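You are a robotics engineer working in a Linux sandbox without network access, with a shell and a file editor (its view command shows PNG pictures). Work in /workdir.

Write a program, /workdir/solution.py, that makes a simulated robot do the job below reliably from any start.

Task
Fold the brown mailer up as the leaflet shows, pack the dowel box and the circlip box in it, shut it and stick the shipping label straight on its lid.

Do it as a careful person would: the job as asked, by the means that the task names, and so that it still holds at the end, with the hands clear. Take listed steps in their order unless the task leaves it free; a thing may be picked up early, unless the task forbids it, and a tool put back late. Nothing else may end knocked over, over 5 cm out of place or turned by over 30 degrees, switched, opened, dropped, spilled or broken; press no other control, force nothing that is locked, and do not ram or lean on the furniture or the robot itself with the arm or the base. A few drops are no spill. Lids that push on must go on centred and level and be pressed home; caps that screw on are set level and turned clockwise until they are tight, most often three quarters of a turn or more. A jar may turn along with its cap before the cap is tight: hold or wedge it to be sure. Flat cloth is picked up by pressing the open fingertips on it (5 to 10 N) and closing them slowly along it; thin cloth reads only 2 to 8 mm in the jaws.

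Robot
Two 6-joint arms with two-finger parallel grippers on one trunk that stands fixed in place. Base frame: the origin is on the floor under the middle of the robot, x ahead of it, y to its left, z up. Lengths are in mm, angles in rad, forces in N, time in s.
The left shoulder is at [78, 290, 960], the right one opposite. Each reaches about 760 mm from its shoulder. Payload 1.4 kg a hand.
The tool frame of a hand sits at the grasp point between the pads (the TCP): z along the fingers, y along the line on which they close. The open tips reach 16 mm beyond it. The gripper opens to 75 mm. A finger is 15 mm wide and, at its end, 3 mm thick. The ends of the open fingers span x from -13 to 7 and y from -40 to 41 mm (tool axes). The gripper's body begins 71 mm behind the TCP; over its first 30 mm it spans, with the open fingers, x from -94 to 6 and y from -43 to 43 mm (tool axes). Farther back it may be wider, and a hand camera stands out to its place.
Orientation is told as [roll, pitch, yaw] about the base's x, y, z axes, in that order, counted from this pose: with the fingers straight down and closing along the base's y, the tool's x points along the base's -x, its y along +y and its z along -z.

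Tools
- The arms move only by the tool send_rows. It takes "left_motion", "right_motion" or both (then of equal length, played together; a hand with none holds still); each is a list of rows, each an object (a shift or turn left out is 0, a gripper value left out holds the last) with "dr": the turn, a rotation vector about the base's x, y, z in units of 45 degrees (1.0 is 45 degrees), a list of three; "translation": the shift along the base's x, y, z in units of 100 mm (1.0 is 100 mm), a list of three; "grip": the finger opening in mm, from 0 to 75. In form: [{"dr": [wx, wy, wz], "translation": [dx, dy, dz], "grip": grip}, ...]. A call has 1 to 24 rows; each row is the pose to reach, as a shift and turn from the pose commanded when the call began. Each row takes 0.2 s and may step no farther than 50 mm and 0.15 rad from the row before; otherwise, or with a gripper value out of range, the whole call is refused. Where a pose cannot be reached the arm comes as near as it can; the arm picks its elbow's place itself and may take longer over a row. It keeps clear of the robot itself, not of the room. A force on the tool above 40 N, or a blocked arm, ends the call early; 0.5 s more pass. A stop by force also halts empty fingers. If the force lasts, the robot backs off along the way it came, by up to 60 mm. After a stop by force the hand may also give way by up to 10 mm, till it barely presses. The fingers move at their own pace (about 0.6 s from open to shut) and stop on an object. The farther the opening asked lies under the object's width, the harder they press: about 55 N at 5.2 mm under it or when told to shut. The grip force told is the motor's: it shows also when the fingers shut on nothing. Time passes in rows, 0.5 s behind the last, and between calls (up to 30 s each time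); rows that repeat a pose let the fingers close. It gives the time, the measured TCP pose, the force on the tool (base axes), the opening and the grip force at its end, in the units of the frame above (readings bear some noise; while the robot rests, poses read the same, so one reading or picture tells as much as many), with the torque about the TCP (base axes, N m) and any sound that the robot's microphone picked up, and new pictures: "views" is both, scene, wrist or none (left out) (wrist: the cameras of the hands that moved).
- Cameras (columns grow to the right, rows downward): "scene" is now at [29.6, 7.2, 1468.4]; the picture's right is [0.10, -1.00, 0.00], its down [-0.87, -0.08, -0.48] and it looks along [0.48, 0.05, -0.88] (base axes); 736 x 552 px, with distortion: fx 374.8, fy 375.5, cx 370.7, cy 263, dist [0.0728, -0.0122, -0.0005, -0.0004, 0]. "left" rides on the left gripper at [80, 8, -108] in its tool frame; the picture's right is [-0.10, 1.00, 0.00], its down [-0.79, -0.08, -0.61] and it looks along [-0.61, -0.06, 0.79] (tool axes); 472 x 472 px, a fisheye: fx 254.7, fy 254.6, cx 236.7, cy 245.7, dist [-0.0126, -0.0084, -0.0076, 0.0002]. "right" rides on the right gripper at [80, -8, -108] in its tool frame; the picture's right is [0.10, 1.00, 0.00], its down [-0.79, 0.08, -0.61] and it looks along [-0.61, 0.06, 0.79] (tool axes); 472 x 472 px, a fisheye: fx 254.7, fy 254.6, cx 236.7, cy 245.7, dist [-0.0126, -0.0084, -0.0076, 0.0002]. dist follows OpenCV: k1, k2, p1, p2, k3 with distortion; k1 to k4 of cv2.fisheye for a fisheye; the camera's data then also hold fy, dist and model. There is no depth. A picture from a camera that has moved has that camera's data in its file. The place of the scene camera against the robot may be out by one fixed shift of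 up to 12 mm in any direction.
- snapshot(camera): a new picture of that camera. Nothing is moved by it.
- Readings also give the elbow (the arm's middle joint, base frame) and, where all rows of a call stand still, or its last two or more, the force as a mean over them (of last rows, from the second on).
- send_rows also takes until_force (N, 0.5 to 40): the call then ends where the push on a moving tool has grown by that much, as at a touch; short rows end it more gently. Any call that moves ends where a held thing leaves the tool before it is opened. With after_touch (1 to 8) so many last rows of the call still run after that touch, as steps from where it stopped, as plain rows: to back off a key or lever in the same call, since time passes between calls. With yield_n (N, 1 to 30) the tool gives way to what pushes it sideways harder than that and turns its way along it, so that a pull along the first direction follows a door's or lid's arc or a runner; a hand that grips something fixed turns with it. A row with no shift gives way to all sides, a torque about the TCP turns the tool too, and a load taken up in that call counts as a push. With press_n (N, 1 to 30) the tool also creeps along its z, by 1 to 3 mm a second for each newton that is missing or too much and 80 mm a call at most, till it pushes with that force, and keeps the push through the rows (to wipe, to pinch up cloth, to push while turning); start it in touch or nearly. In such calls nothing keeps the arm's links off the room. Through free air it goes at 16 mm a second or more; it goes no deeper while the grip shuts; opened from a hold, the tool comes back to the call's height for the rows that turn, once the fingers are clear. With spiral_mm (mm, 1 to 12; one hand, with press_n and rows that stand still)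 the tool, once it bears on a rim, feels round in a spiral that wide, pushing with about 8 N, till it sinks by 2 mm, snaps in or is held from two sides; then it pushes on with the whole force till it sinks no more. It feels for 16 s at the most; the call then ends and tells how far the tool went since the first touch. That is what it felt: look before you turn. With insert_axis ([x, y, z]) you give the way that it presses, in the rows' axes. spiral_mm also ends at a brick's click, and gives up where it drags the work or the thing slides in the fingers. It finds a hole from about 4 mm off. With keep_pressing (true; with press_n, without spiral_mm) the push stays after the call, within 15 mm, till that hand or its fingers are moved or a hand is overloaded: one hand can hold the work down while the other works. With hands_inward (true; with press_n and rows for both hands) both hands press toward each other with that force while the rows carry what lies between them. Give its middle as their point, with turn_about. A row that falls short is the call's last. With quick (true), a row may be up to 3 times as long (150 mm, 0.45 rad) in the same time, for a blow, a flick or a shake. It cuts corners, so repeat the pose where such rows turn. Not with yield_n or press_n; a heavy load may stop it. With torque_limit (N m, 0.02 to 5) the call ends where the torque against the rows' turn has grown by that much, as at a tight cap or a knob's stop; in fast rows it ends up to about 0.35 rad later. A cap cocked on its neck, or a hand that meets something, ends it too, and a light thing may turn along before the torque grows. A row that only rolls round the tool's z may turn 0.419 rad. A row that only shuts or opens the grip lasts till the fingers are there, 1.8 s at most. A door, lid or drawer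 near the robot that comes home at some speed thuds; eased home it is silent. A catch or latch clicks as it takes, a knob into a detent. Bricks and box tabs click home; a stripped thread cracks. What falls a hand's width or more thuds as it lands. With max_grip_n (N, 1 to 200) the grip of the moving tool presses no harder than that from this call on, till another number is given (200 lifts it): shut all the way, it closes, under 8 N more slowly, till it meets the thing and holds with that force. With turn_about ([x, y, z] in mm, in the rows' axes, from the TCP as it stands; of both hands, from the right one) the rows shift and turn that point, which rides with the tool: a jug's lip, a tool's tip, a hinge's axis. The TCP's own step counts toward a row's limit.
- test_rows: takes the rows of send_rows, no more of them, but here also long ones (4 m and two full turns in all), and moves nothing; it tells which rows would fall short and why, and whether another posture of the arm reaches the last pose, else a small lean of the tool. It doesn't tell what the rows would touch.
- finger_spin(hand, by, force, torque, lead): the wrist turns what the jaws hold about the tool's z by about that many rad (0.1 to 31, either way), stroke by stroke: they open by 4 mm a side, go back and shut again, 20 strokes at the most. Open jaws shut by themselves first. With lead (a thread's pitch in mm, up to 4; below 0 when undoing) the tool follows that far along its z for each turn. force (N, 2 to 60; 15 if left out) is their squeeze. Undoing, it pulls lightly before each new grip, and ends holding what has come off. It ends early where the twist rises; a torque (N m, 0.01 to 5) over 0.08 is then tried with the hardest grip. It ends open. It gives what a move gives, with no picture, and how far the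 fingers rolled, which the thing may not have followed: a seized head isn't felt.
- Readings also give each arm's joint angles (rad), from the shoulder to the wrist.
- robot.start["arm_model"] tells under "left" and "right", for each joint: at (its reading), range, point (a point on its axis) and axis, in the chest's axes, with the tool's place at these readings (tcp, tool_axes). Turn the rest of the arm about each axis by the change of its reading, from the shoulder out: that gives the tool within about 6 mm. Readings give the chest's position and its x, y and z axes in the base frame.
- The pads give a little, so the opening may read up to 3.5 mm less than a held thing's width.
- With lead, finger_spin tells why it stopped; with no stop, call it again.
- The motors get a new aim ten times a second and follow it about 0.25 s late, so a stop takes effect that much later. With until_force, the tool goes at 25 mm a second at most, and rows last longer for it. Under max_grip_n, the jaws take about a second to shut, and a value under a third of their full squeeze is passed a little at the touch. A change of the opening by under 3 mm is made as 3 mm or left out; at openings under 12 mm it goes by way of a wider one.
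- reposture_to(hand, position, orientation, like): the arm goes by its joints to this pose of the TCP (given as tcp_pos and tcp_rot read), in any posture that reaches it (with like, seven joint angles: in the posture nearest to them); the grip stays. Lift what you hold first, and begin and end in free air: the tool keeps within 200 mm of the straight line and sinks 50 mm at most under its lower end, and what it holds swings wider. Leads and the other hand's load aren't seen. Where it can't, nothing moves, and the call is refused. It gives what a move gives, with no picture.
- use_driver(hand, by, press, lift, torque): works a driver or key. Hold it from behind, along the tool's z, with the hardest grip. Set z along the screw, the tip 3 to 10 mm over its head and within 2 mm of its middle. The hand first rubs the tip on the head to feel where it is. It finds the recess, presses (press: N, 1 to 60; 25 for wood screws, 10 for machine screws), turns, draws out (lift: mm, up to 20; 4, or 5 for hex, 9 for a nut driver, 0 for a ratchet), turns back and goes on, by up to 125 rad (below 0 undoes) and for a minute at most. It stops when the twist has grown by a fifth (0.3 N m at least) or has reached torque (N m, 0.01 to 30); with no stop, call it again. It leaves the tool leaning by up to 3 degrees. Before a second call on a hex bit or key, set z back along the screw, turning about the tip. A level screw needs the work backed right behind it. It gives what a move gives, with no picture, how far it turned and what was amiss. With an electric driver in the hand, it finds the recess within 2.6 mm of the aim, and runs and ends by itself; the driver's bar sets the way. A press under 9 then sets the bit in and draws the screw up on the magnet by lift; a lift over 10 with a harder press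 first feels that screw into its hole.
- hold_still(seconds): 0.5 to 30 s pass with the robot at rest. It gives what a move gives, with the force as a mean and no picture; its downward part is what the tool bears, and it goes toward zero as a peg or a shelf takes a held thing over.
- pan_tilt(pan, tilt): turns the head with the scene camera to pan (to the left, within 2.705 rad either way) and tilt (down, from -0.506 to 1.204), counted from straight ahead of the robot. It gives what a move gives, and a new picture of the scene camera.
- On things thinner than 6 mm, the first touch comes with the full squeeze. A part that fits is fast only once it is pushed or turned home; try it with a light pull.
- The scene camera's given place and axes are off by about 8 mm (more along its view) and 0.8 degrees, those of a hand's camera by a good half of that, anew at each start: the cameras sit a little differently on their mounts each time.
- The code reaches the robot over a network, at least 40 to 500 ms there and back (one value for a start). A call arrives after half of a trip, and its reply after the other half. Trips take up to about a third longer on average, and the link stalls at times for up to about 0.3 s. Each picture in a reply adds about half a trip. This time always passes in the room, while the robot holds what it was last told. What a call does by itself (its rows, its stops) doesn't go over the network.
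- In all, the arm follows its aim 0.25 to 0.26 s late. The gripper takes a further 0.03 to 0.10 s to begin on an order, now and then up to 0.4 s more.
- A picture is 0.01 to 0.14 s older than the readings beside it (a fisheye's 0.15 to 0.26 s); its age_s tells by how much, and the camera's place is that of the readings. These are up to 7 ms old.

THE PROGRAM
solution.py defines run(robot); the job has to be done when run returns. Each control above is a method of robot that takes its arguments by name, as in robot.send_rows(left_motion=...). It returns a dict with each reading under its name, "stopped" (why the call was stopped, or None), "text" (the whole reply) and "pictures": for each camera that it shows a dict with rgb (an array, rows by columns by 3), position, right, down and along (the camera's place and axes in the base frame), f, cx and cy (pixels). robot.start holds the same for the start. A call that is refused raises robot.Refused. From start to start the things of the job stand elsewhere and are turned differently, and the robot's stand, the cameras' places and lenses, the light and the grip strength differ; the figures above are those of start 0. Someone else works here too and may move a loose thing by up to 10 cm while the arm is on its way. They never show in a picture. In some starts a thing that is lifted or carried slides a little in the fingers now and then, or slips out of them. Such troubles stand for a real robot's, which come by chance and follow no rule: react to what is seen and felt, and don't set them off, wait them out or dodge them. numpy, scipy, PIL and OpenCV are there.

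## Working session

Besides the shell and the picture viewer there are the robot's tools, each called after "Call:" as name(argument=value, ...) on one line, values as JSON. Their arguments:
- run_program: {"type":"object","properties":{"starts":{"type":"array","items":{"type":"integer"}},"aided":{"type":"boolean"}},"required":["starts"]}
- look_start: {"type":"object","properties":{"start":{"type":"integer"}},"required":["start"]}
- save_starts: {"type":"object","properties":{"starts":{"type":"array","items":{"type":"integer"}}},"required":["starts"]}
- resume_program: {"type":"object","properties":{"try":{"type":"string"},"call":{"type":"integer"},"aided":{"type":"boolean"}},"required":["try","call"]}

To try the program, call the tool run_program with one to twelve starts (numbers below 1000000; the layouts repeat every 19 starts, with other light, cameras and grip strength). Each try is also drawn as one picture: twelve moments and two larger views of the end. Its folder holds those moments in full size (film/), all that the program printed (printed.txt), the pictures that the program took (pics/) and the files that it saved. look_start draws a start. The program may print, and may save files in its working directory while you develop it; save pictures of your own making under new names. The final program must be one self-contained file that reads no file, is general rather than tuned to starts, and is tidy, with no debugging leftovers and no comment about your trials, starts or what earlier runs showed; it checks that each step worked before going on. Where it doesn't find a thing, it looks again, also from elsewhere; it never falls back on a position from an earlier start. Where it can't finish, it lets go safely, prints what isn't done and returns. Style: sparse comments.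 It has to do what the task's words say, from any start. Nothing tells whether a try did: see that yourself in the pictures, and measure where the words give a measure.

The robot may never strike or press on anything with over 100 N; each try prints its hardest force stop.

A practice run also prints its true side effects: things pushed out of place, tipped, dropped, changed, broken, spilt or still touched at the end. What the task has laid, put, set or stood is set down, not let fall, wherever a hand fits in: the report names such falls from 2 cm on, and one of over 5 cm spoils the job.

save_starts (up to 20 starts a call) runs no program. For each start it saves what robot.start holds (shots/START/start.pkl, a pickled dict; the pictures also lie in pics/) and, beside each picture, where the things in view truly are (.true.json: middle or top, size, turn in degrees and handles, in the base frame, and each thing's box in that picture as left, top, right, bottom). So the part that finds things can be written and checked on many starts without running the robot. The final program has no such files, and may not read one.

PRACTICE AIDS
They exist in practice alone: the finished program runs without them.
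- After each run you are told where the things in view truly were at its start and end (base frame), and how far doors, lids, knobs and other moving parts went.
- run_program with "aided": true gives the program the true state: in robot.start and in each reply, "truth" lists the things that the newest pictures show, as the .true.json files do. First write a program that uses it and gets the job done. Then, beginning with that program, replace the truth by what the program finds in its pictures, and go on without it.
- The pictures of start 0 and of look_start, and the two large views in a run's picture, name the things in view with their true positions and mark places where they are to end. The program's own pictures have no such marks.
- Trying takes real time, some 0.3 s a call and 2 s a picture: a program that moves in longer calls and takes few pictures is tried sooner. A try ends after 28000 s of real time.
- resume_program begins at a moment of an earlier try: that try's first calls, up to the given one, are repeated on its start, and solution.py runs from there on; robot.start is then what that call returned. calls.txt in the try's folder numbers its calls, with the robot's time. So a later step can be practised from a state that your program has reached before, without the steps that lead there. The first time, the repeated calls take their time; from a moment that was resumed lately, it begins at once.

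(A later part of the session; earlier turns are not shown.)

```bash
cd /workdir; ls runs | tail -30 | tr '\n' ' '; ls runs/085_start0; cat solution.py; cat dev/dry.py; cat dev/kin.py | head -45; wc -l runs/085_start0/calls.txt; tail -3 runs/085_start0/calls.txt | cut -c1-200
```

```text
061_start0 062_start0 063_start0 064_start0 065_start0 066_start0 067_start0 068_start0 069_start0 070_start0 071_start0 072_start0 073_start0 074_start0 075_start0 076_start0 077_start0 078_start0 079_start0 080_start0 081_start0 082_start0 082_start1 082_start10 082_start3 082_start6 082_start7 083_start0 084_start0 085_start0 calls.txt
cmd.pkl
film
film.png
log.pkl
pics
printed.txt
solution.py
import sys; sys.path.insert(0,'/workdir/dev')
from steps import *
@wrap
def run(d):
    d.F=T_(rz(np.radians(-86)),[388,-11,740]); h='left'; d.show=['lid']
    psi,tau,k=-25,38,1; u=vec(-sind(psi),cosd(psi),0); S=70
    P=d.F@T_(None,[22,0,63]); G=lambda p:d.aim(h,LT(P,psi,tau,k,p,0)); A=lambda a:vec(-2,-22,0)+u*S*(1-cosd(a))+[0,0,S*sind(a)]
    d.travel(h,G(A(43)+[0,0,25]),z=900); 
    d.travel('right',d.W('right',(120,25,100),(90,-30,0),CA),grip=0,views='wrist'); d.rep('over',h); lab(d)
    d.go(left=[G(A(43)),G(A(35))],step=6,hold=1); d.rep('touch',h); lab(d); d.snap('right')
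    d.go(left=[G(A(a)) for a in(25,15,5)],step=6,hold=1); d.rep('down',h); lab(d); d.snap('right')
    o=(90,-30,0); d.go(right=[d.W('right',(22,25,80),o,CA),d.W('right',(22,25,68),o,CA)],step=25); press(d,'right',(22,25,63),o,8); lab(d); d.snap('right')
    d.go(left=[G(A(5))],grip=8,hold=3); d.rep('open',h); lab(d); d.snap('right')
    d.go(left=[G(A(5)-u*15+[0,0,2]),G(A(5)-u*45+[0,0,10])],step=5,hold=1); d.rep('out',h); lab(d); d.snap('right')
    d.go(left=[G(A(5)+[-120,-10,90])]); release(d,'right',40); d.snap('scene'); d.snap('right'); lab(d)
# usage: dry.py [try call]  - kinematic dry run of solution.py
import sys,os,runpy; sys.path.insert(0,'/workdir/dev')
from arm import *
import body
class Refused(Exception): pass
class Fake:
    Refused=Refused
    def __init__(s):
        s.start=pickle.load(open('/workdir/shots/0/start.pkl','rb')); s.t=0; s.n=0
        s.tr=[dict(name='brown mailer',centre=[323,43,741],yaw=-91,tilt=0)]
        s.cmd={h:readT(s.start,h) for h in SIDE}; s.g={h:75 for h in SIDE}
        if len(sys.argv)>2:
            f=glob.glob(f'/workdir/runs/{sys.argv[1]}*/cmd.pkl')[0]
            k,s.cmd,s.n,F,*_=[x for x in pickle.load(open(f,'rb')) if x[2]==int(sys.argv[2])][0]
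            s.tr[0].update(centre=[*F[:2,3],741],yaw=np.degrees(np.arctan2(F[1,0],F[0,0])))
            s.cmd=dict(s.cmd); s.start={**s.reply(),'left_joint angles':k[:7],'right_joint angles':k[7:14],'time_s':k[14]/.002}
        if os.environ.get('M'): x,y,a=map(float,os.environ['M'].split(',')); s.tr[0].update(centre=[x,y,741],yaw=a)
        s.start['truth']=s.tr
    def reply(s):
        r=dict(stopped=None,text='',time_s=s.t,pictures={c:None for c in('scene','left','right')},truth=s.tr)
        for h,e in SIDE.items():
            T=s.cmd[h]; q=ik(h,T)
            if q is None: q=np.zeros(6)
            r.update({h+'_tcp_pos':T[:3,3],h+'_tcp_rot':Rot.from_matrix(T[:3,:3]@R0).as_euler('xyz'),h+'_force':np.zeros(3),h+'_moment':np.zeros(3),h+'_finger_gap':s.g[h],h+'_grip_force':0,h+'_joint angles':[-e*q[0],q[1],0,q[2],q[3],e*q[4]+np.pi/2,e*q[5]]})
        return r
    def snapshot(s,camera): s.n+=1; return s.reply()
    def hold_still(s,seconds): s.n+=1; return s.reply()
    def send_rows(s,left_motion=None,right_motion=None,**k):
        s.n+=1; C=dict(s.cmd); rows={h:m for h,m in(('left',left_motion),('right',right_motion)) if m}; N=len(next(iter(rows.values()))); s.t+=.2*N+.5; worst=99; low=999; plate=99
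        for i in range(N):
            for h,m in rows.items():
                T=T_(rv(np.array(m[i]['dr'])*np.pi/4)@C[h][:3,:3],C[h][:3,3]+np.array(m[i]['translation'])*100); P=s.cmd[h]
                assert np.linalg.norm(T[:3,3]-P[:3,3])<=50 and np.linalg.norm(logR(T[:3,:3]@P[:3,:3].T))<=.15
                s.cmd[h]=T; s.g[h]=m[i].get('grip',s.g[h])
                if margin(h,T)<0: print('DRY limit',s.n,i,h,None if ik(h,T) is None else np.degrees(ik(h,T)).round())
            if i%2==0 or i==N-1:
              try:
                cl={h:body.cloud(h,Arms.true(s,h,ik(h,s.cmd[h])),s.g[h]) for h in SIDE}; worst=min(worst,body.gap(cl['left'],cl['right']))
                for h in rows:
                    P=np.vstack(cl[h]); low=min(low,P[len(body.FING)*2:,2].min()-740)
                    plate=min(plate,np.hypot(np.maximum(P[:,0]-160,0),np.maximum(abs(P[:,2]-885)-8,0)).min())
              except TypeError: pass
        if worst<20 or low<15 or plate<25: print(f'DRY call {s.n}: hands gap {worst:.0f} body height {low:.0f} plate {plate:.0f}')
        return s.reply()
Fake.cal=pickle.load(open('/workdir/dev/cal0.pkl','rb'))
os.chdir('/tmp'); f=Fake()
if not os.environ.get('V'): Arms.rep=lambda *a,**k:None
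runpy.run_path('/workdir/solution.py')['run'](f); print('dry ok',f.n,'calls',round(f.t),'s')
from geo import *
R0=np.diag([-1.,1,-1])
SIDE={'left':1,'right':-1}
LO=np.array([-2.5,-1.535,0.035,-1.535,-1.535,-2.059]); HI=np.array([2.5,2.059,3.054,1.535,1.535,2.059])
def rx(a): c,s=np.cos(a),np.sin(a); return np.array([[1,0,0],[0,c,-s],[0,s,c]])
def ry(a): c,s=np.cos(a),np.sin(a); return np.array([[c,0,s],[0,1,0],[-s,0,c]])
def rz(a): c,s=np.cos(a),np.sin(a); return np.array([[c,-s,0],[s,c,0],[0,0,1]])
def logR(R): return Rot.from_matrix(R).as_rotvec()
def joints(r,h):
    a=r[h+'_joint angles']; s=SIDE[h]
    return np.array([-s*a[0],a[1],a[3],a[4],s*(a[5]-np.pi/2),s*a[6]])
def chain(h,q):
    Y=rz(q[0]); b=np.array([60,300.*SIDE[h],960]); sh=b+Y[:,0]*20
    el=sh+Y@ry(q[1])@[0,0,264]
    wp=el+Y@ry(q[1]+q[2]-np.pi/2)@[245,0,60]
    A=Y@ry(q[1]+q[2]+q[3]-np.pi); w=wp-74*A[:,2]
    B=A@rx(q[4]); R=B@rz(q[5])@R0
    return np.array([b,sh,el,wp,w,w]),np.array([[0,0,1],Y[:,1],Y[:,1],Y[:,1],A[:,0],B[:,2]]),T_(R,w+R@[44,0,166.3])
def fk(h,q): return chain(h,q)[2]
def jac(h,q):
    p,a,T=chain(h,q); return np.vstack([np.cross(a,T[:3,3]-p).T,a.T])
def ik(h,T):
    R=T[:3,:3]; w=T[:3,3]-R@[44,0,166.3]-[60,300.*SIDE[h],960]
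    q0=np.arctan2(w[1],w[0]); M=rz(-q0)@R@R0
    q4=np.arcsin(np.clip(-M[1,2],-1,1)); pit=np.arctan2(M[0,2],M[2,2]); q5=np.arctan2(M[1,0],M[1,1])
    x=np.hypot(w[0],w[1])-20+74*np.sin(pit); z=w[2]+74*np.cos(pit)
    L=np.hypot(245,60); d=np.hypot(x,z); c=(d*d-264**2-L*L)/(2*264*L)
    if abs(c)>1: return None
    e=np.arccos(c); q1=np.arctan2(x,z)-np.arctan2(L*np.sin(e),264+L*c); q2=e+np.arctan2(60,245)
    return np.array([q0,q1,q2,pit+np.pi-q1-q2,q4,q5])
def margin(h,T):
    q=ik(h,T)
    if q is None: return -1.
    return min((q-LO).min(),(HI-q).min(),q[2]-0.35)
def readT(r,h): return T_(Rot.from_euler('xyz',r[h+'_tcp_rot']).as_matrix()@R0,r[h+'_tcp_pos'])
def pose(p,yaw=0,pitch=0,roll=0): return T_(rz(np.radians(yaw))@ry(np.radians(pitch))@rx(np.radians(roll))@R0,p)
def grav(h,q):
    p,a,T=chain(h,q)
    c=np.array([(p[1]+p[2])/2,(p[2]+p[3])/2,(p[3]+p[4])/2,p[4],tf(T,[-40,0,-100])]); m=np.array([1.2,.85,.4,.35,.55])
    return np.array([0]+[np.cross(((c[j-1:]-p[j])*m[j-1:,None]).sum(0),[0,0,-9.81e-3])@a[j] for j in range(1,6)])
FLEX=np.array([1.5,1.5,1.5,12,12,12])*1e-3
226 runs/085_start0/calls.txt
224 525.0 s send_rows
225 525.4 s snapshot
226 525.8 s snapshot
```

View /workdir/start0/pics/000_scene.png

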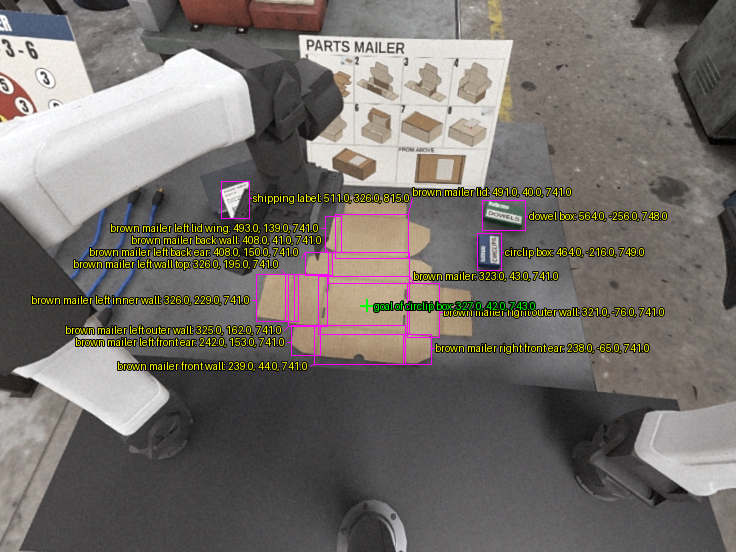

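```bash
cd /workdir; python - <<'E'
import glob,pickle,numpy as np
runs={}
for f in sorted(glob.glob('runs/0*_start0/cmd.pkl')):
    try:
        L=pickle.load(open(f,'rb'))
        if L: runs[f[5:8]]=(L[0][2],L[-1][2])
    except Exception as e: pass
print(runs)
E
for r in 044 045 046 047 048 049 050 051 052 053 054 055 056 057 058 059 060; do echo "== $r"; grep -v '^import\|^from\|^@wrap\|^def run' runs/${r}_start0/solution.py | cut -c1-230 | head -8; done
```

```text
{'013': (1, 17), '014': (1, 22), '017': (18, 21), '018': (1, 14), '019': (1, 45), '020': (8, 32), '021': (8, 14), '022': (8, 15), '023': (5, 13), '024': (9, 13), '025': (9, 48), '026': (9, 31), '027': (1, 16), '028': (1, 27), '029': (11, 26), '030': (7, 30), '031': (12, 22), '032': (1, 31), '033': (9, 40), '034': (13, 14), '035': (13, 40), '036': (6, 31), '037': (9, 45), '038': (9, 14), '039': (9, 35), '040': (20, 44), '041': (20, 50), '042': (27, 45), '043': (24, 60), '044': (1, 36), '045': (27, 36), '046': (25, 37), '047': (38, 50), '048': (45, 54), '049': (38, 77), '050': (77, 92), '051': (81, 92), '052': (81, 92), '053': (81, 93), '054': (93, 101), '055': (38, 75), '056': (56, 82), '057': (82, 89), '058': (81, 86), '059': (80, 87), '060': (84, 94), '061': (76, 92), '062': (90, 95), '063': (88, 93), '064': (93, 97), '065': (92, 98), '066': (99, 106), '067': (85, 92), '068': (88, 95), '069': (107, 146), '070': (107, 147), '071': (141, 147), '072': (147, 176), '073': (147, 168), '074': (147, 159), '075': (147, 176), '076': (171, 176), '077': (159, 186), '078': (172, 187), '079': (172, 187), '080': (176, 192), '081': (192, 200), '082': (1, 11), '083': (199, 199), '084': (199, 206), '085': (207, 224)}
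== 044
    d.truth(None)
    drag(d,T_(rz(np.radians(-112)),[354,52,740]),{'left':vec(-125,20,3),'right':vec(125,20,3)})
    d.go(**{h:d.W(h,(-170*s,-20,110),(-70*s,-20,0),CA) for h,s in SIDE.items()})
    if tilt_floor(d): return
    lower_floor(d); flat_front(d); flat_back(d)
== 045
    flat_back(d)
== 046
    h='left'; X=-52; at=pad(30); P=lambda a,r=42:vec(X,-54,1.5)+UF(a)*r-NF(a)*2; O=lambda a:(-90,-30,np.clip((a-90)*.5,0,15))
    d.go(left=[d.W(h,P(a),O(a),at,NF(a)*f) for a,f in((135,4),(115,2),(95,0))],step=25); d.rep('front')
    d.truth(None); p=vec(X,-57,42); o=(-90,-30,4)
    d.go(left=[d.W(h,p,o,pad(g)) for g in(30,15,3)],grip=[30,15,0],hold=3)
    d.H[h]=(p,o,CA,10); d.go(left=held(d,h),step=8); d.rep('L holds',h,CA)
    release(d,'right')
    flat_back(d)
== 047
    d.truth(None); d.go(right=[d.W('right',(170,20,130),(90,-30,5),CA)],grip=0)
    ear(d,1,-1); d.truth(None); ear(d,1,1)
== 048
    d.truth(None); unwall(d,'left'); d.truth(None); straddle(d,-1); d.truth(None)
    ear(d,1,1)
== 049
    d.truth(None); d.go(right=[d.W('right',(230,20,150),(80,-25,5),CA)],grip=0)
    carry(d,'left',372,20,-92); d.truth(None)
    ear(d,1,-1); unwall(d,'left'); d.truth(None); straddle(d,-1); d.truth(None); ear(d,1,1)
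    unstraddle(d,'left'); d.go(left=[d.W('left',(-150,0,100),(-90,-33,0),CA)]); d.truth(None)
    straddle(d,1); d.truth(None); ear(d,-1,1)
    unstraddle(d,'right'); d.truth(None); gripwall(d,1,35); d.truth(None); ear(d,-1,-1); d.snap('scene')
== 050
    d.truth(None); unwall(d,'right'); gripwall(d,1,52,-38,15); d.truth(None)
    raise_side(d,-1)
== 051
    d.truth(None)
    raise_side(d,-1)
== 052
    d.truth(None)
    raise_side(d,-1)
== 053
    d.truth(None)
    raise_side(d,-1)
== 054
    d.truth(None)
    roll_in(d,-1)
== 055
    d.truth(None); d.go(right=[d.W('right',(230,20,150),(80,-25,5),CA)],grip=0)
    carry(d,'left',372,20,-92); d.truth(None)
    ear(d,1,-1); unwall(d,'left'); d.truth(None); straddle(d,-1); d.truth(None); ear(d,1,1)
    unstraddle(d,'left'); d.go(left=[d.W('left',(-150,0,100),(-90,-33,0),CA)]); d.truth(None)
    gripears(d,1); d.truth(None); ear(d,-1,1); ear(d,-1,-1); d.snap('scene')
== 056
    d.truth(None); unstraddle(d,'left'); d.truth(None); gripwall(d,-1,52,-38,15); d.truth(None)
    upright(d,1); d.truth(None); raise_side(d,1); d.truth(None); roll_in(d,1)
== 057
    d.truth(None); h='right'; s=1; P=lambda z,F=None:d.W(h,(84.75*s,-8,z),so(0),CA,F)
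    d.go(right=[P(26)],grip=24,hold=3); d.rep('opened',h,CA); print(d.r['text'])
    d.go(right=[P(26)],grip=0,hold=3); d.rep('shut',h,CA)
    for f in(10,20,30): d.go(right=[P(26,(0,0,-f))],hold=2,step=5); d.rep('down',h,CA)
    d.go(right=[P(26)],hold=1); d.go(right=[P(26)],grip=24,hold=3); d.rep('opened',h,CA)
    d.go(right=[P(90),d.W(h,(0,-20,150),so(0,0),CA)],views='both')
== 058
    d.truth(None); h='right'; s=1; P=lambda z,F=None:d.W(h,(84.75*s,-8,z),so(0),CA,F)
    for g,z in((5,27),(10,20)):
        d.go(right=[P(z)],grip=0,hold=8,max_grip_n=g); d.rep(f'shut {g}',h,CA)
        d.go(right=[P(z-8,(0,0,-g*1.5))],hold=2,step=3); d.rep('slid',h,CA)
    d.go(right=[P(14)],hold=1); d.go(right=[P(14)],grip=24,hold=3,max_grip_n=200); d.rep('opened',h,CA)
== 059
    s=1; h='right'; d.truth(None)
    def I(X,z,r,g,F=None): return d.W(h,(X*s,-10,z),so(r*s),pad(g,-s),F)
    d.go(right=[I(62,36,-8,34),I(69,32,-12,28)],grip=[34,28],step=6,hold=1); d.rep('lean',h,pad(28,-s))
    d.go(right=[I(74,30,-12,23)],grip=23,step=6,hold=1); d.rep('23',h,pad(23,-s))
    d.go(right=[I(78,28,-12,19)],grip=19,step=6,hold=1); d.rep('19',h,pad(19,-s))
    d.go(right=[I(80,26,-12,15)],grip=15,step=6,hold=1); d.rep('15',h,pad(15,-s))
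    for z in (20,14,8):
        d.go(right=[I(80,z,-12,15)],step=3,hold=1); d.rep('down',h,pad(15,-s))
== 060
    s=1; h='right'; d.truth(None); d.snap('left')
    def I(X,Y,z,r,p,g,F=None): return d.W(h,(X*s,Y,z),so(r*s,p),pad(g,-s),F)
    d.go(right=[I(70,-10,32,-8,-20,26)],grip=26,step=6,hold=1); d.rep('lean',h,pad(26,-s))
    d.go(right=[I(70,10,28,-6,-38,26),I(70,25,20,-4,-46,26)],step=6,hold=1); d.rep('pitched',h,pad(26,-s))
    d.go(right=[I(79,25,20,-3,-46,13)],grip=13,step=6,hold=2); d.rep('13',h,pad(13,-s))
    for z in (12,5,-2,-9):
        d.go(right=[I(79,25,z,-3,-46,13)],step=3,hold=1); d.rep('down',h,pad(13,-s))
    d.snap('left'); d.snap('right')
```

```bash
cd /workdir; for r in 061 062 063 069 070 071 075 077 079 080 084; do echo "== $r"; grep -v '^import\|^from\|^@wrap\|^def run' runs/${r}_start0/solution.py | cut -c1-260 | head -10; done; cat runs/044_start0/printed.txt | cut -c1-170; cat runs/046_start0/printed.txt | cut -c1-170
```

```text
== 061
    d.truth(None); unwall(d,'left'); d.truth(None); h='left'; p,o=BE(-1,82,112,30,-48); p=p+[0,4,0]
    d.go(left=[d.W(h,(-110,-30,125),(-90,-35,0),CA),d.W(h,p+[-62,5,55],o,CA),d.W(h,p+[-30,2,22],o,CA),d.W(h,p,o,CA)],grip=26,step=25); d.go(left=[d.W(h,p,o,CA)],grip=0,hold=3); d.rep('ear',h,CA)
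    p,o=BE(-1,95,112,30,-48); d.H[h]=(p,o,CA,3); d.go(left=held(d,h),step=3,hold=2); d.rep('up',h,CA); d.truth(None)
    s=1; h='right'; N=lambda a:vec(-s*sind(a),0,cosd(a))
    def I(X,z,r,g,F=None): return d.W(h,(X*s,-10,z),so(r*s),pad(g,-s),F)
    d.go(**{h:[I(185,128,25,62),I(182,80,25,62)]},grip=62,step=25); d.rep('behind',h,pad(62,-s))
    d.go(**{h:[I(X,z,25,62,N(b)*f) for X,z,b,f in((155,88,70,.5),(125,99,85,1),(95,104,105,1.5),(66,98,130,2.5))]},step=14,hold=1); d.rep('over',h,pad(62,-s))
    d.go(**{h:[I(50,84,20,60,N(155)*3),I(42,66,12,54,N(175)*3)]},grip=[60,54],step=8,hold=1); d.rep('flat',h,pad(54,-s))
    for X,z,r,g in((40,52,6,51),(46,40,0,47),(56,33,-6,39),(66,28,-12,31),(74,26,-12,23),(80,24,-12,16)):
        d.go(right=[I(X,z,r,g)],grip=g,step=6,hold=1); d.rep('down',h,pad(g,-s))
== 062
    d.truth(None); s=1; h='right'
    def I(X,z,r,g,F=None): return d.W(h,(X*s,-10,z),so(r*s),pad(g,-s),F)
    d.go(right=[I(80,33,-12,13)],grip=13,step=6,hold=2); d.rep('13',h,pad(13,-s))
    for z in (24,14,4):
        d.go(right=[I(80,z,-12,13)],step=3,hold=1); d.rep('down',h,pad(13,-s))
    d.go(right=[I(72,20,0,26)],grip=26,step=6,hold=2); d.rep('opened',h,pad(26,-s))
== 063
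    d.truth(None); s=1; h='right'
    def I(X,z,r,g,F=None): return d.W(h,(X*s,-10,z),so(r*s),pad(g,-s),F)
    d.go(right=[I(65,26,-8,32),I(63,16,-6,34)],grip=[32,34],step=6,hold=2); d.rep('low',h,pad(34,-s))
    d.go(right=[I(80,16,-6,15)],grip=0,step=6,hold=5,max_grip_n=8,redo=0); d.rep('shut',h,pad(15,-s))
    for F in (8,16,26):
        d.go(right=[I(80,16,-6,15,(0,0,-F))],step=4,hold=1); d.rep('down',h,pad(15,-s))
    d.go(right=[I(72,20,0,26)],grip=26,step=6,hold=2,max_grip_n=200); d.rep('opened',h,pad(26,-s))
== 069
    d.truth(None); gripwall(d,1,48,-38,14); carry(d,'right',370,-10,-95); d.truth(None)
    ear(d,-1,1); d.truth(None); ear(d,-1,-1); d.truth(None); raise_side(d,-1); d.truth(None); roll2(d,-1); d.snap('scene')
== 070
    d.truth(None); d.resync('left',d.W('left',(-190,0,130),(-90,-30,0),CA))
    gripwall(d,1,48,-38,14,3); carry(d,'right',370,-10,-95); d.truth(None)
    ear(d,-1,1); d.truth(None); ear(d,-1,-1); d.truth(None); raise_side(d,-1); d.truth(None); roll2(d,-1); d.snap('scene')
== 071
    d.truth(None); latch(d,-1); d.snap('scene')
== 075
    d.truth(None); d.show='lid tf rlw llw'.split()
    d.go(left=[d.W('left',(-150,0,130),(-40,-35,0),CA)],grip=66)
    grab_lid(d,-1); unwall(d,'right'); d.go(right=[d.W('right',(150,-30,130),(90,-40,0),CA)]); d.truth(None)
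    wing(d,1); d.snap('scene')
    if d.r['right_finger_gap']<1 and d.r['time_s']>300: return
    free_lid(d,-1); d.truth(None); wing(d,-1); d.snap('scene')
    if d.r['left_finger_gap']<1 and d.r['time_s']>300: return
    free_lid(d,1,X=51); d.truth(None); tuck(d,1); d.snap('scene')
== 077
    d.truth(None); d.show='lid tf rlw llw'.split()
    free_lid(d,-1); FLIP[-1]=-1
    d.go(left=[d.W('left',(-200,20,190),(y,0,0),CA) for y in(-60,0,40)]+[d.W('left',LP(0,-185,85,0),LO_(-1,0,50),CA)])
    d.truth(None); wing(d,-1,p=50,u=66); d.snap('scene')
    if d.r['left_finger_gap']<1 and d.r['time_s']>300: return
    free_lid(d,1,X=51); d.truth(None); tuck(d,1); d.snap('scene')
    free_lid(d,-1,X=51,u=66,p=50); FLIP[-1]=1
    d.go(left=[d.W('left',(-240,20,190),(y,0,0),CA) for y in(60,)])
    d.truth(None); shut(d,1); d.snap('scene')
== 079
    d.truth(None); d.show='lid tf rlw llw'.split(); FLIP[-1]=-1
    tuck(d,1); d.snap('scene')
    if d.A.get('tf',99)<90: return
    free_lid(d,-1,X=51,u=66,p=50); d.go(left=[d.W('left',(-240,20,190),(60,0,0),CA)])
    d.truth(None); shut(d,1); d.snap('scene')
== 080
    d.truth(None); d.show='lid tf rlw llw'.split(); FLIP[-1]=-1
    lid40(d); FLIP[-1]=1; backstop(d); d.snap('scene'); shut(d); d.note(d.robot.hold_still(seconds=3)); d.snap('scene'); d.rep('end')
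== 084
    d.truth(None); h='left'; d.show=['lid']
    L=T_(rz(np.radians(-60)),[511,326,815]); psi,tau,k=-25,28,1
    G=lambda y,z,x=0,t=tau:d.aim(h,LT(L,psi,t,k,(x,y,z),0))
    d.travel(h,G(-60,25),z=900,grip=30); d.go(left=[G(-55,8),G(-27,0)],step=10,hold=1,views='wrist'); d.rep('at label'); lab(d)
    d.go(left=[G(-27,0)],grip=0,hold=3); d.rep('pinched',h); lab(d)
    d.go(left=[G(-33,12),G(-55,25)],step=6,hold=1,views='wrist'); d.rep('peel',h); lab(d)
    d.go(left=[G(-90,60)],step=10,hold=1,views='both'); d.rep('off',h); lab(d)
    P=d.F@T_(None,[22,0,65]); G=lambda y,z,x=0,t=tau:d.aim(h,LT(P,psi,t,k,(x,y,z),0))
    d.travel(h,G(-27,70),z=890,views='both'); d.rep('over',h); lab(d)
2 dragged M356,59,742,-113,0 
6 hold 0.2 p[18.9 91.2 -1.7] f[ 1.8  0.2 20.4] g0.0 M356,59,742,-113,0 
9 pick p[ -50.9 -108.5   17.3] f[-0.6 -5.5 -2. ] g30.5 M358,59,746,-114,4 bw=4
10 walk p[ -55.4 -108.6   21.7] f[-0.2 -7.4 -0.3] g30.5 M360,60,745,-115,4 bw=4 fw=2
11 up p[-59.3 -84.2  97.6] f[-0.9 -5.1  0.8] g30.2 M367,57,769,-115,30 bw=30 fw=6
12 up p[-52.7  61.9 157.5] f[ 0.2 -2.8  0.2] g30.0 M409,37,795,-115,91 bw=91 fw=5
13 grip p[-48.8  58.8 149.2] f[-0.7  0.3  1.9] g2.4 M408,38,795,-115,89 bw=89 fw=2
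16 down p[-50.7 -12.1 124.7] f[1.1 0.8 4. ] g2.4 M378,52,784,-114,51 bw=50 fw=38
17 down p[-50.8 -52.   43.1] f[ 1.  -0.2  2.1] g2.4 M359,60,742,-114,1 bw=33 fw=88
20 hold 2.7 p[64.7 35.5  0.8] f[ 0.7  0.6 21.2] g0.0 M359,60,742,-114,1 bw=33 fw=88
22 over p[-51.9 -19.7  36. ] f[ 0.2 -3.1  3. ] g29.8 M363,61,741,-116,0 bw=35 fw=131
23 over p[-53.4 -12.3  26.6] f[ 0.7 -4.1 13.7] g29.5 M363,61,741,-116,0 lfe=-23 rfe=-23 bw=35 fw=145
24 dwell p[-53.4 -11.5  25.3] f[-0.3 -3.  11.6] g29.5 M363,61,741,-117,0 lfe=-28 rfe=-28 bw=35 fw=147
25 front M363,61,741,-117,0 lfe=-13 rfe=-13 bw=35 fw=87
27 at lid p[ 78.2 146.1 116.9] f[ 0.2 -0.7  0.7] g69.8 M363,61,742,-117,0 lfe=-13 rfe=-13 bw=35 fw=87
28 gripped p[ 76.  132.2 125.3] f[0.  0.  0.1] g0.0 M363,61,742,-117,0 lfe=-13 rfe=-13 bw=35 fw=87
29 back 90 p[104.2  32.7 111. ] f[ 0.5  0.1 -0.5] g0.0 M363,61,742,-117,0 lfe=-13 rfe=-13 bw=35 fw=87
30 back 120 p[121.9  10.7  90.8] f[0.3 0.9 0.2] g0.0 M363,61,742,-117,0 lfe=-13 rfe=-13 bw=35 fw=87
31 back 135 p[128.6  -2.1  79.6] f[-0.1  0.2  0.1] g0.0 M363,61,742,-117,0 lfe=-13 rfe=-13 bw=35 fw=87
32 back 145 p[147.2 -16.   56.9] f[-1.1  0.4 -0.8] g0.0 M363,61,742,-117,0 lfe=-13 rfe=-13 bw=35 fw=87
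clamp right 1.14
33 back 152 p[159.9 -23.4  44. ] f[-0.3  0.1  0.2] g0.0 M363,61,742,-117,0 lfe=-13 rfe=-13 bw=35 fw=87
34 dwell p[159.9 -23.4  44. ] f[-0.  -0.1  0.5] g0.0 M363,61,742,-117,0 lfe=-13 rfe=-13 bw=35 fw=87
35 returned p[ 80.2  97.5 128.9] f[ 0.9 -0.9 -0.4] g0.0 M363,61,742,-117,0 lfe=-13 rfe=-13 bw=35 fw=87
36 free M363,61,742,-117,0 lfe=-13 rfe=-13 bw=35 fw=87
real 112
restored 0.0 24 /workdir/runs/044_start0/cmd.pkl
25 front M363,61,741,-117,0 fw=87 lfe=-13 bw=35 rfe=-13
27 L holds p[-51.9 -57.1  41.6] f[ 1.3 -0.8 10.5] g2.4 M363,61,741,-116,0 fw=87 lfe=-13 bw=35 rfe=-13
29 at lid p[ 74.5 170.   90.5] f[ 1.1 -2.   1.3] g70.1 M363,61,742,-116,0 fw=87 lfe=-13 bw=35 rfe=-13
30 gripped p[ 75.  162.8  96.4] f[-0.   0.8 -0.2] g2.2 M363,61,742,-116,0 fw=87 lfe=-13 bw=40 rfe=-13
31 back [ 76.   36.1 147.4] p[ 77.6  36.7 146.1] f[2.3 1.2 7. ] g2.2 M364,61,741,-116,0 fw=86 lfe=-13 bw=94 rfe=-13 lid=4
32 back [ 76.  10. 137.] p[ 79.5   6.5 131.6] f[ 0.9 -1.4 13.5] g2.4 M364,61,741,-116,0 fw=86 lfe=-13 bw=128 rfe=-13 lid=-32
33 back [ 76.    2.7 128.1] p[ 80.    2.1 124.7] f[ 1.8 -2.1 16.4] g2.2 M364,61,741,-116,0 rbe=-3 fw=86 lfe=-13 bw=138 rfe=-13 lid=-44 lbe=-3
34 back [ 76.   -1.3 118.9] p[ 82.3   2.1 116.2] f[ 4.  -2.5 20.9] g2.2 M364,61,741,-116,0 rbe=-10 fw=86 lfe=-13 bw=142 rfe=-13 lid=-48 lbe=-10
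35 dwell p[ 80.8   0.3 114.9] f[ 4.  -2.2 17. ] g2.2 M364,61,741,-116,0 rbe=-30 fw=86 lfe=-13 bw=149 rfe=-13 lid=-56 lbe=-30
36 returned p[ 75.9  95.8 135.7] f[-0.8 -0.6  1.1] g2.2 M364,61,741,-116,0 rbe=-13 fw=86 lfe=-13 bw=92 rfe=-13 lid=-31 lbe=-13
37 free M364,61,742,-116,0 rbe=-13 fw=86 lfe=-13 bw=82 rfe=-13 lid=-31 lbe=-13
real 55
```

```bash
cd /workdir; for r in 055 061 070 071; do echo == $r; cat runs/${r}_start0/printed.txt | cut -c1-200; done
```

```text
== 055
restored 0.0 37 /workdir/runs/046_start0/cmd.pkl
39 carried p[-54.7 -54.5  41.4] f[-2.7  0.7 12.3] g2.4 M377,25,742,-90,0 fw=86 lfe=-13 bw=80 lbe=-13 rfe=-13 lid=-30
40 before p[123.4 -83.3  19.5] f[ 0.2  1.3 -0.1] g0.0 M377,25,742,-90,0 fw=86 lfe=-13 bw=80 lbe=-13 rfe=-13 lid=-30 rbe=-13
41 ear 50 p[120.5 -39.4  16.1] f[-0.2 -2.9  1.3] g0.0 M378,26,742,-90,0 fw=86 lfe=-13 bw=80 lbe=-13 rfe=43 lid=-30 rbe=-13
42 ear 100 p[ 91.9 -24.4  11.9] f[ 0.5 -2.3  0.5] g0.0 M378,26,742,-90,0 fw=86 lfe=-13 bw=80 lbe=-13 rfe=92 lid=-30 rbe=-13
43 ear end p[ 58.4 -34.9  11.5] f[1.5 0.2 1.2] g0.0 M378,26,742,-90,0 fw=86 lfe=-13 bw=80 lbe=-13 rfe=148 lid=-30 rbe=-13
44 dwell p[ 58.2 -34.5  11.5] f[ 0.7 -0.7  0.7] g0.0 M378,26,742,-90,0 fw=86 lfe=-13 bw=80 lbe=-13 rfe=148 lid=-30 rbe=-13
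45 left M378,26,742,-90,0 fw=86 lfe=-13 bw=80 lbe=-13 rfe=85 lid=-30 rbe=-13
49 hold 6.3 p[-38.6  -1.1   0.7] f[-0.8  1.2 17. ] g57.4 M376,27,741,-89,0 fw=82 lfe=-13 bw=80 lbe=-13 rfe=85 lid=-30 rbe=-13
50 before p[129.3  83.1  31.9] f[ 0.2 -1.8  1.3] g0.0 M376,27,741,-89,0 fw=82 lfe=-13 bw=80 lbe=-13 rfe=85 lid=-30 rbe=-13
51 ear 50 p[119.8  47.5  24.4] f[ 3.1 -1.4  3.1] g0.0 M376,27,741,-89,0 fw=82 lfe=-13 bw=90 lbe=-13 rfe=85 lid=-30 rbe=24
52 ear 100 p[92.5 26.1 13.6] f[-0.2  1.8 -0.2] g0.0 M376,27,741,-89,0 fw=82 lfe=-13 bw=90 lbe=-13 rfe=85 lid=-30 rbe=90
53 ear end p[56.  33.6 14.8] f[ 0.2 -0.1 -0.3] g0.0 M376,27,741,-89,0 fw=82 lfe=-13 bw=76 lbe=-13 rfe=85 lid=-30 rbe=146
54 dwell p[56.  33.6 14.8] f[ 0.7 -2.1  0.6] g0.0 M376,27,741,-89,0 fw=82 lfe=-13 bw=76 lbe=-13 rfe=85 lid=-30 rbe=146
55 left M376,27,741,-89,0 fw=82 lfe=-13 bw=76 lbe=-13 rfe=85 lid=-30 rbe=84
58 over ears p[92.2 -8.1 30.5] f[-0.  -0.3  1.1] g50.4 M377,27,741,-89,0 fw=82 lfe=-13 bw=76 lbe=-13 rfe=85 lid=-30 rbe=84
59 light p[87.9 -8.6 27.6] f[ 1.  -1.2  0.5] g25.4 M377,27,741,-89,0 fw=82 lfe=-13 bw=76 lbe=-13 rfe=85 lid=-30 rbe=84
60 slid p[84.  -8.1 21.7] f[ 1.4 -1.7  3.6] g2.6 M377,27,741,-89,0 fw=83 lfe=-13 bw=76 lbe=-13 rfe=90 lid=-30 rbe=84
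61 firm p[84.3 -7.3 21.7] f[-0.5 -0.4  5.5] g1.9 M377,27,742,-89,0 fw=83 lfe=-13 bw=76 lbe=-13 rfe=90 lid=-30 rbe=85
62 ears held p[84.7 -9.  20.8] f[-0.6  0.4 13.1] g1.9 M377,27,742,-89,0 fw=83 lfe=-13 bw=76 lbe=-13 rfe=90 lid=-30 rbe=85
63 before p[-128.7   84.4   34.8] f[-0.4 -1.6  0.8] g0.0 M377,27,742,-89,0 fw=83 lfe=-13 bw=76 lbe=-14 rfe=90 lid=-30 rbe=84
64 ear 50 p[-122.8   55.6   28.7] f[-3.3  0.9  4.1] g0.0 M377,27,741,-89,0 fw=83 lfe=-13 bw=76 lbe=26 rfe=90 lid=-30 rbe=84
65 ear 100 p[-92.8  24.3  12.6] f[-0.4  1.2  1.1] g0.0 M376,27,742,-89,0 fw=83 lfe=-13 bw=76 lbe=91 rfe=89 lid=-30 rbe=84
66 ear end p[-67.3  29.8  10.8] f[-3.1 -1.4  0.2] g0.0 M380,25,742,-91,0 fw=83 lfe=-13 bw=75 lbe=119 rfe=91 lid=-30 rbe=87
67 dwell p[-66.6  30.3  11.2] f[-3.7 -1.6  1.2] g0.0 M380,25,742,-91,0 fw=83 lfe=-13 bw=75 lbe=119 rfe=92 lid=-30 rbe=87
68 left M380,25,742,-91,0 fw=83 lfe=-13 bw=75 lbe=68 rfe=92 lid=-30 rbe=87
69 before p[-123.6  -82.8   17.2] f[-0.6  0.   0.2] g0.0 M380,25,742,-91,0 fw=83 lfe=-13 bw=75 lbe=68 rfe=92 lid=-30 rbe=87
70 ear 50 p[-120.1  -34.5   15.9] f[-0.2 -1.6  0.8] g0.0 M390,17,743,-99,1 fw=83 lfe=7 bw=75 lbe=68 rfe=99 lid=-30 rbe=88
71 ear 100 p[-89.2 -21.3  14.3] f[ 0.2 -2.   1.1] g0.0 M403,2,745,-109,2 fw=84 lfe=3 bw=74 lbe=68 rfe=110 lid=-30 row=2 rbe=84
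72 ear end p[-64.  -31.1  10.4] f[-3.   1.6  0.5] g0.0 M401,-11,742,-114,1 fw=86 lfe=2 bw=74 lbe=68 rfe=116 lid=-30 rbe=84
73 dwell p[-63.4 -31.3  10.4] f[-2.7  1.6 -0.5] g0.0 M400,-12,742,-114,1 fw=86 lfe=2 bw=74 lbe=68 rfe=116 lid=-30 rbe=84
74 left M400,-11,742,-114,0 fw=86 lfe=2 bw=74 lbe=68 rfe=116 lid=-30 rbe=84
real 136
== 061
restored 0.0 75 /workdir/runs/056_start0/cmd.pkl
78 ear p[-111.7   66.4   35.9] f[-0.1 -0.2  0.4] g1.9 M396,22,744,-77,2 riw=6 lfe=-13 fw=81 rwt=7 low=2 row=44 rfe=85 bw=90 lbe=-4 rbe=84
79 up p[-105.8   59.6   37.1] f[-1.7 -0.9  2.3] g1.9 M394,12,742,-75,0 riw=6 lfe=-13 fw=81 rwt=7 row=44 rfe=85 bw=91 lbe=-7 rbe=84 llw=-5
80 behind p[183.4  -8.4  82.3] f[0.9 0.5 1.8] g62.2 M394,12,742,-75,0 riw=6 lfe=-13 fw=81 rwt=7 row=44 rfe=85 bw=91 lbe=-7 rbe=84 llw=-5 lid=-30
81 over p[ 66.6 -13.   96.4] f[ 1.3 -1.5  1.4] g61.9 M394,12,742,-75,0 riw=16 lfe=-13 fw=81 rwt=20 row=90 rfe=90 bw=91 lbe=-7 rbe=90 llw=-5 lid=-30
82 flat p[ 49.3 -12.4  64.2] f[ 1.7 -2.   4. ] g54.5 M394,12,742,-75,0 riw=29 lfe=-13 fw=81 rwt=65 row=90 rfe=90 bw=91 lbe=-7 rbe=90 llw=-5 lid=-30
83 down p[42.7 -9.4 58.4] f[ 1.1 -1.4  1.6] g51.4 M394,12,742,-75,0 riw=32 lfe=-13 fw=82 rwt=70 row=90 rfe=90 bw=91 lbe=-7 rbe=90 llw=-5 lid=-30
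84 down p[44.3 -7.8 47.9] f[ 0.6 -1.1  1.4] g47.5 M394,12,742,-75,0 riw=41 lfe=-13 fw=82 rwt=76 row=90 rfe=90 bw=91 lbe=-7 rbe=90 llw=-5 lid=-30
85 down p[51.8 -6.7 40.2] f[-0.1 -1.4  1.6] g39.4 M394,12,742,-75,0 riw=44 lfe=-13 fw=83 rwt=86 row=90 rfe=90 bw=91 lbe=-7 rbe=90 llw=-5 lid=-30
86 down p[63.4 -6.3 35.8] f[ 0.6 -0.8  3.9] g29.3 M394,12,742,-75,0 riw=60 lfe=-13 fw=84 rwt=90 row=90 rfe=90 bw=91 lbe=-7 rbe=90 llw=-5 lid=-30
87 down p[71.3 -5.3 36.9] f[-0.6 -1.3  1.8] g22.1 M394,13,742,-75,0 riw=74 lfe=-13 fw=84 rwt=89 row=90 rfe=90 bw=91 lbe=-7 rbe=90 llw=-5 lid=-30
88 !! stopped in row 2 (right hand): the held thing left the tool; the commanded pose is now the measured one
89 down p[76.6 -3.9 36.7] f[ 0.7 -1.3  4.6] g16.1 M394,14,742,-74,0 riw=104 lfe=-13 fw=84 rwt=71 row=90 rfe=89 bw=91 lbe=-7 rbe=90 llw=-5 lid=-30
90 down p[76.9 -2.1 33.6] f[ 0.3 -2.1  9.1] g16.6 M395,14,742,-74,0 riw=105 lfe=-13 fw=84 rwt=69 row=90 rfe=90 bw=91 lbe=-7 rbe=90 llw=-6 lid=-30
91 down p[77.1 -1.3 30.4] f[ 1.  -3.7 10.2] g16.8 M395,14,742,-74,0 riw=105 lfe=-13 fw=84 rwt=69 row=90 rfe=90 bw=91 lbe=-7 rbe=90 llw=-6 lid=-30
92 opened p[66.8 -8.6 17.7] f[-1.8  0.5 -0.3] g25.9 M393,14,742,-75,0 riw=91 lfe=-13 fw=84 rwt=74 row=89 rfe=89 bw=91 lbe=-6 rbe=89 llw=-5 lid=-30
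real 49
== 070
restored 0.0 106 /workdir/runs/066_start0/cmd.pkl
t: [0.01, -0.01, 0.02]
right_finger_gap: 0.0
right_grip_force: 41.9
right_joint angles: [0.572, 0.716, 0.0, 1.408, 1.016, 1.368, -1.26]
right_elbow: [221.9, -195.0, 1158.9]
chest position: [0.1, 0.1, 960.0]
chest axes: [[1.0, 0.0, 0.0], [0.0, 1.0, 0.0], [0.0, 0.0, 1.0]]
head pan, tilt: [0.096, 1.07] [361.1 198.3 886.6] [360.9, 198.5, 883.7]
110 wall held p[ 50.9 -53.7  41.3] f[ 0.6 -1.1 14.1] g2.4 M403,9,741,-76,0 rwt=80 riw=99 row=90 rfe=90 fw=91 lid=-30 bw=91 lbe=-8
111 carried p[ 47.6 -42.5  42. ] f[-1.6  1.2 13.7] g2.4 M382,-7,743,-93,1 rwt=80 riw=99 row=90 rfe=90 fw=91 lid=-30 bw=91 lbe=-8 lfe=-13
112 before p[-132.1   83.1   31.6] f[-2.5 -2.3  1.6] g0.0 M382,-7,741,-93,0 rwt=80 riw=99 row=90 rfe=90 fw=89 lid=-30 bw=90 llw=-7 lbe=-8 lfe=-13
113 ear 50 p[-120.1   44.7   22.6] f[-1.   0.3  1.2] g0.0 M382,-7,741,-93,0 rwt=80 riw=99 row=90 rfe=90 fw=89 lid=-30 bw=90 lbe=28 lfe=-13
114 ear 100 p[-93.   27.2  13.2] f[-0.8  2.4 -1. ] g0.0 M382,-7,742,-93,0 rwt=80 riw=99 row=90 rfe=90 fw=89 lid=-30 bw=90 lbe=91 lfe=-13
115 ear end p[-58.   34.2  14.9] f[-0.8 -0.7  0. ] g0.0 M382,-7,742,-93,0 rwt=80 riw=99 row=90 rfe=90 fw=89 lid=-30 bw=91 lbe=148 lfe=-13
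116 dwell p[-58.   34.2  14.9] f[-1.2 -0.7  0.1] g0.0 M382,-7,742,-93,0 rwt=80 riw=99 row=90 rfe=90 fw=89 lid=-30 bw=91 lbe=148 lfe=-13
117 left M382,-7,742,-93,0 rwt=80 riw=99 row=90 rfe=90 fw=89 lid=-30 bw=91 lbe=85 lfe=-13
118 before p[-123.3  -81.5   16.8] f[ 0.5  1.4 -1.2] g0.0 M382,-7,742,-93,0 rwt=80 riw=99 row=90 rfe=90 fw=89 lid=-30 bw=91 lbe=85 lfe=-13
119 ear 50 p[-118.1  -41.6   15.5] f[-0.1 -1.   0.4] g0.0 M382,-7,742,-93,0 rwt=80 riw=99 row=90 rfe=90 fw=89 lid=-30 bw=91 lbe=85 lfe=45
120 ear 100 p[-91.3 -23.2  13.1] f[-2.1 -1.4  0.4] g0.0 M382,-7,742,-93,0 rwt=80 riw=99 row=90 rfe=90 fw=89 lid=-30 bw=91 lbe=85 lfe=96
121 ear end p[-58.7 -34.1  10.9] f[0.7 1.9 0. ] g0.0 M382,-7,742,-93,0 rwt=80 riw=99 row=90 rfe=90 fw=89 lid=-30 bw=91 lbe=85 lfe=149
122 dwell p[-58.3 -34.4  11.2] f[-0.   2.5 -1. ] g0.0 M382,-7,742,-93,0 rwt=80 riw=99 row=90 rfe=90 fw=89 lid=-30 bw=91 lbe=85 lfe=150
123 left M382,-7,742,-93,0 rwt=80 riw=99 row=90 rfe=90 fw=89 lid=-30 bw=91 lbe=85 lfe=86
128 pick p[-211.4    9.    17. ] f[-6.  -0.6  0.6] g36.5 M382,-6,741,-93,0 rwt=80 riw=99 row=90 rfe=90 fw=91 lid=-30 bw=91 liw=3 lwt=3 lbe=85 lfe=86 low=3
129 walk p[-213.8    6.4   18. ] f[-6.4 -1.6  0.4] g36.5 M382,-6,741,-93,0 rwt=80 riw=99 row=90 rfe=90 fw=91 lid=-30 bw=91 liw=4 lwt=4 lbe=85 lfe=86
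130 curl p[-175.6  -10.3   33.3] f[-1.1  0.5 -0.3] g36.0 M382,-6,741,-93,0 rwt=80 riw=99 row=90 rfe=90 fw=91 lid=-30 bw=91 liw=12 lwt=20 lbe=85 lfe=86 low=12
131 grip p[-164.5   -8.8   41.9] f[3.  0.8 0.7] g2.2 M382,-6,742,-93,0 rwt=80 riw=99 row=90 rfe=90 fw=91 lid=-30 bw=91 liw=13 lwt=21 lbe=85 lfe=86 low=20
132 up p[-130.6  -10.7   81.3] f[ 1.   0.6 -4. ] g2.2 M382,-3,742,-92,1 rwt=80 riw=99 row=90 rfe=90 fw=91 lid=-30 bw=91 liw=3 lwt=8 lbe=88 lfe=88 low=59
133 up p[-85.7 -11.1  92.3] f[-4.3  0.3 -4.5] g2.2 M382,-2,743,-92,1 rwt=80 riw=99 row=90 rfe=90 fw=91 lid=-30 bw=91 lwt=6 lbe=90 lfe=90 low=90
136 let go p[-148.7  -11.8  131.9] f[ 0.1 -0.5 -0.5] g30.0 M381,-2,743,-91,1 rwt=80 riw=99 row=90 rfe=90 fw=91 lid=-30 bw=90 liw=5 lwt=9 lbe=88 lfe=87 low=46
137 behind p[-181.7   -9.6   81.9] f[0.2 0.6 2.2] g62.2 M381,-2,742,-91,1 rwt=80 riw=99 row=90 rfe=90 fw=91 lid=-30 bw=90 liw=5 lwt=9 lbe=86 lfe=87 low=46
138 over p[-68.  -12.9  96.1] f[-2.5 -0.8  0. ] g61.9 M381,-2,742,-91,0 rwt=80 riw=99 row=90 rfe=90 fw=91 lid=-30 bw=90 liw=13 lwt=23 lbe=90 lfe=90 low=90
139 flat p[-48.8 -13.5  62.3] f[-1.4 -0.4  1.6] g54.5 M381,-2,741,-91,0 rwt=80 riw=99 row=90 rfe=90 fw=91 lid=-30 bw=90 liw=14 lwt=81 lbe=90 lfe=90 low=90
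140 down p[-63.8  17.8  32.7] f[-0.7 -2.3  3.1] g28.8 M382,-3,741,-92,0 rwt=80 riw=99 row=90 rfe=90 fw=91 lid=-30 bw=90 liw=51 lwt=99 lbe=90 lfe=90 low=90
141 shut p[-76.8  22.2  34.6] f[-2.8 -4.8  5.7] g13.9 M384,-4,741,-93,0 rwt=80 riw=99 row=90 rfe=90 fw=91 lid=-30 bw=90 liw=93 lwt=76 lbe=90 lfe=90 low=90
36.9
142 !! stopped in row 5 (left hand): the held thing left the tool; the commanded pose is now the measured one
142 slide p[-77.7  22.3  35.3] f[-0.7 -0.9  1.1] g8.4 M385,-5,742,-93,0 rwt=80 riw=99 row=90 rfe=90 fw=91 lid=-30 bw=90 liw=112 lwt=68 lbe=90 lfe=90 low=90
143 slide p[-79.9  26.3  27.1] f[-4.3 -9.8 27.9] g8.4 M391,-8,742,-93,0 rwt=80 riw=99 row=90 rfe=90 fw=91 lid=-30 bw=90 liw=112 lwt=68 lbe=90 lfe=90 low=90
144 slide p[-81.5  25.7  25.6] f[ -3.9 -11.2  32.9] g8.4 M391,-8,742,-93,0 rwt=80 riw=99 row=90 rfe=90 fw=91 lid=-30 bw=90 liw=112 lwt=68 lbe=90 lfe=90 low=90
146 opened p[-73.8  -1.4  84.8] f[-0.6 -0.3 -0.6] g26.4 M387,-4,742,-92,0 rwt=80 riw=99 row=90 rfe=90 fw=91 lid=-30 bw=90 liw=65 lwt=52 lbe=87 lfe=87 low=52
real 190
== 071
restored 0.0 140 /workdir/runs/070_start0/cmd.pkl
141 squeezed p[-84.5  22.5  34.6] f[-1.3 -3.6  4.6] g8.6 M385,-5,741,-93,0 lwt=70 liw=110 low=90 lbe=90 lfe=90 rfe=90 fw=91 rwt=80 riw=99 row=90
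142 eased p[-83.7  21.3  28.3] f[-0.8 -0.4  2.2] g8.9 M385,-5,741,-93,0 lwt=68 liw=112 low=90 lbe=90 lfe=90 rfe=90 fw=91 rwt=80 riw=99 row=90 bw=90
19.4
143 !! heard: click, click
143 slide p[-85.4  21.2  24.8] f[-2.6 -6.  17.3] g9.1 M385,-5,741,-93,0 lwt=80 liw=100 low=90 lbe=90 lfe=90 rfe=90 fw=91 rwt=80 riw=99 row=90 bw=90
17.1
146 opened p[-86.1  -1.   87.9] f[-0.1 -0.6  0.5] g26.2 M385,-5,741,-93,0 lwt=80 liw=99 low=90 lbe=90 lfe=90 rfe=90 fw=91 rwt=80 riw=99 row=90 bw=90
real 31
```

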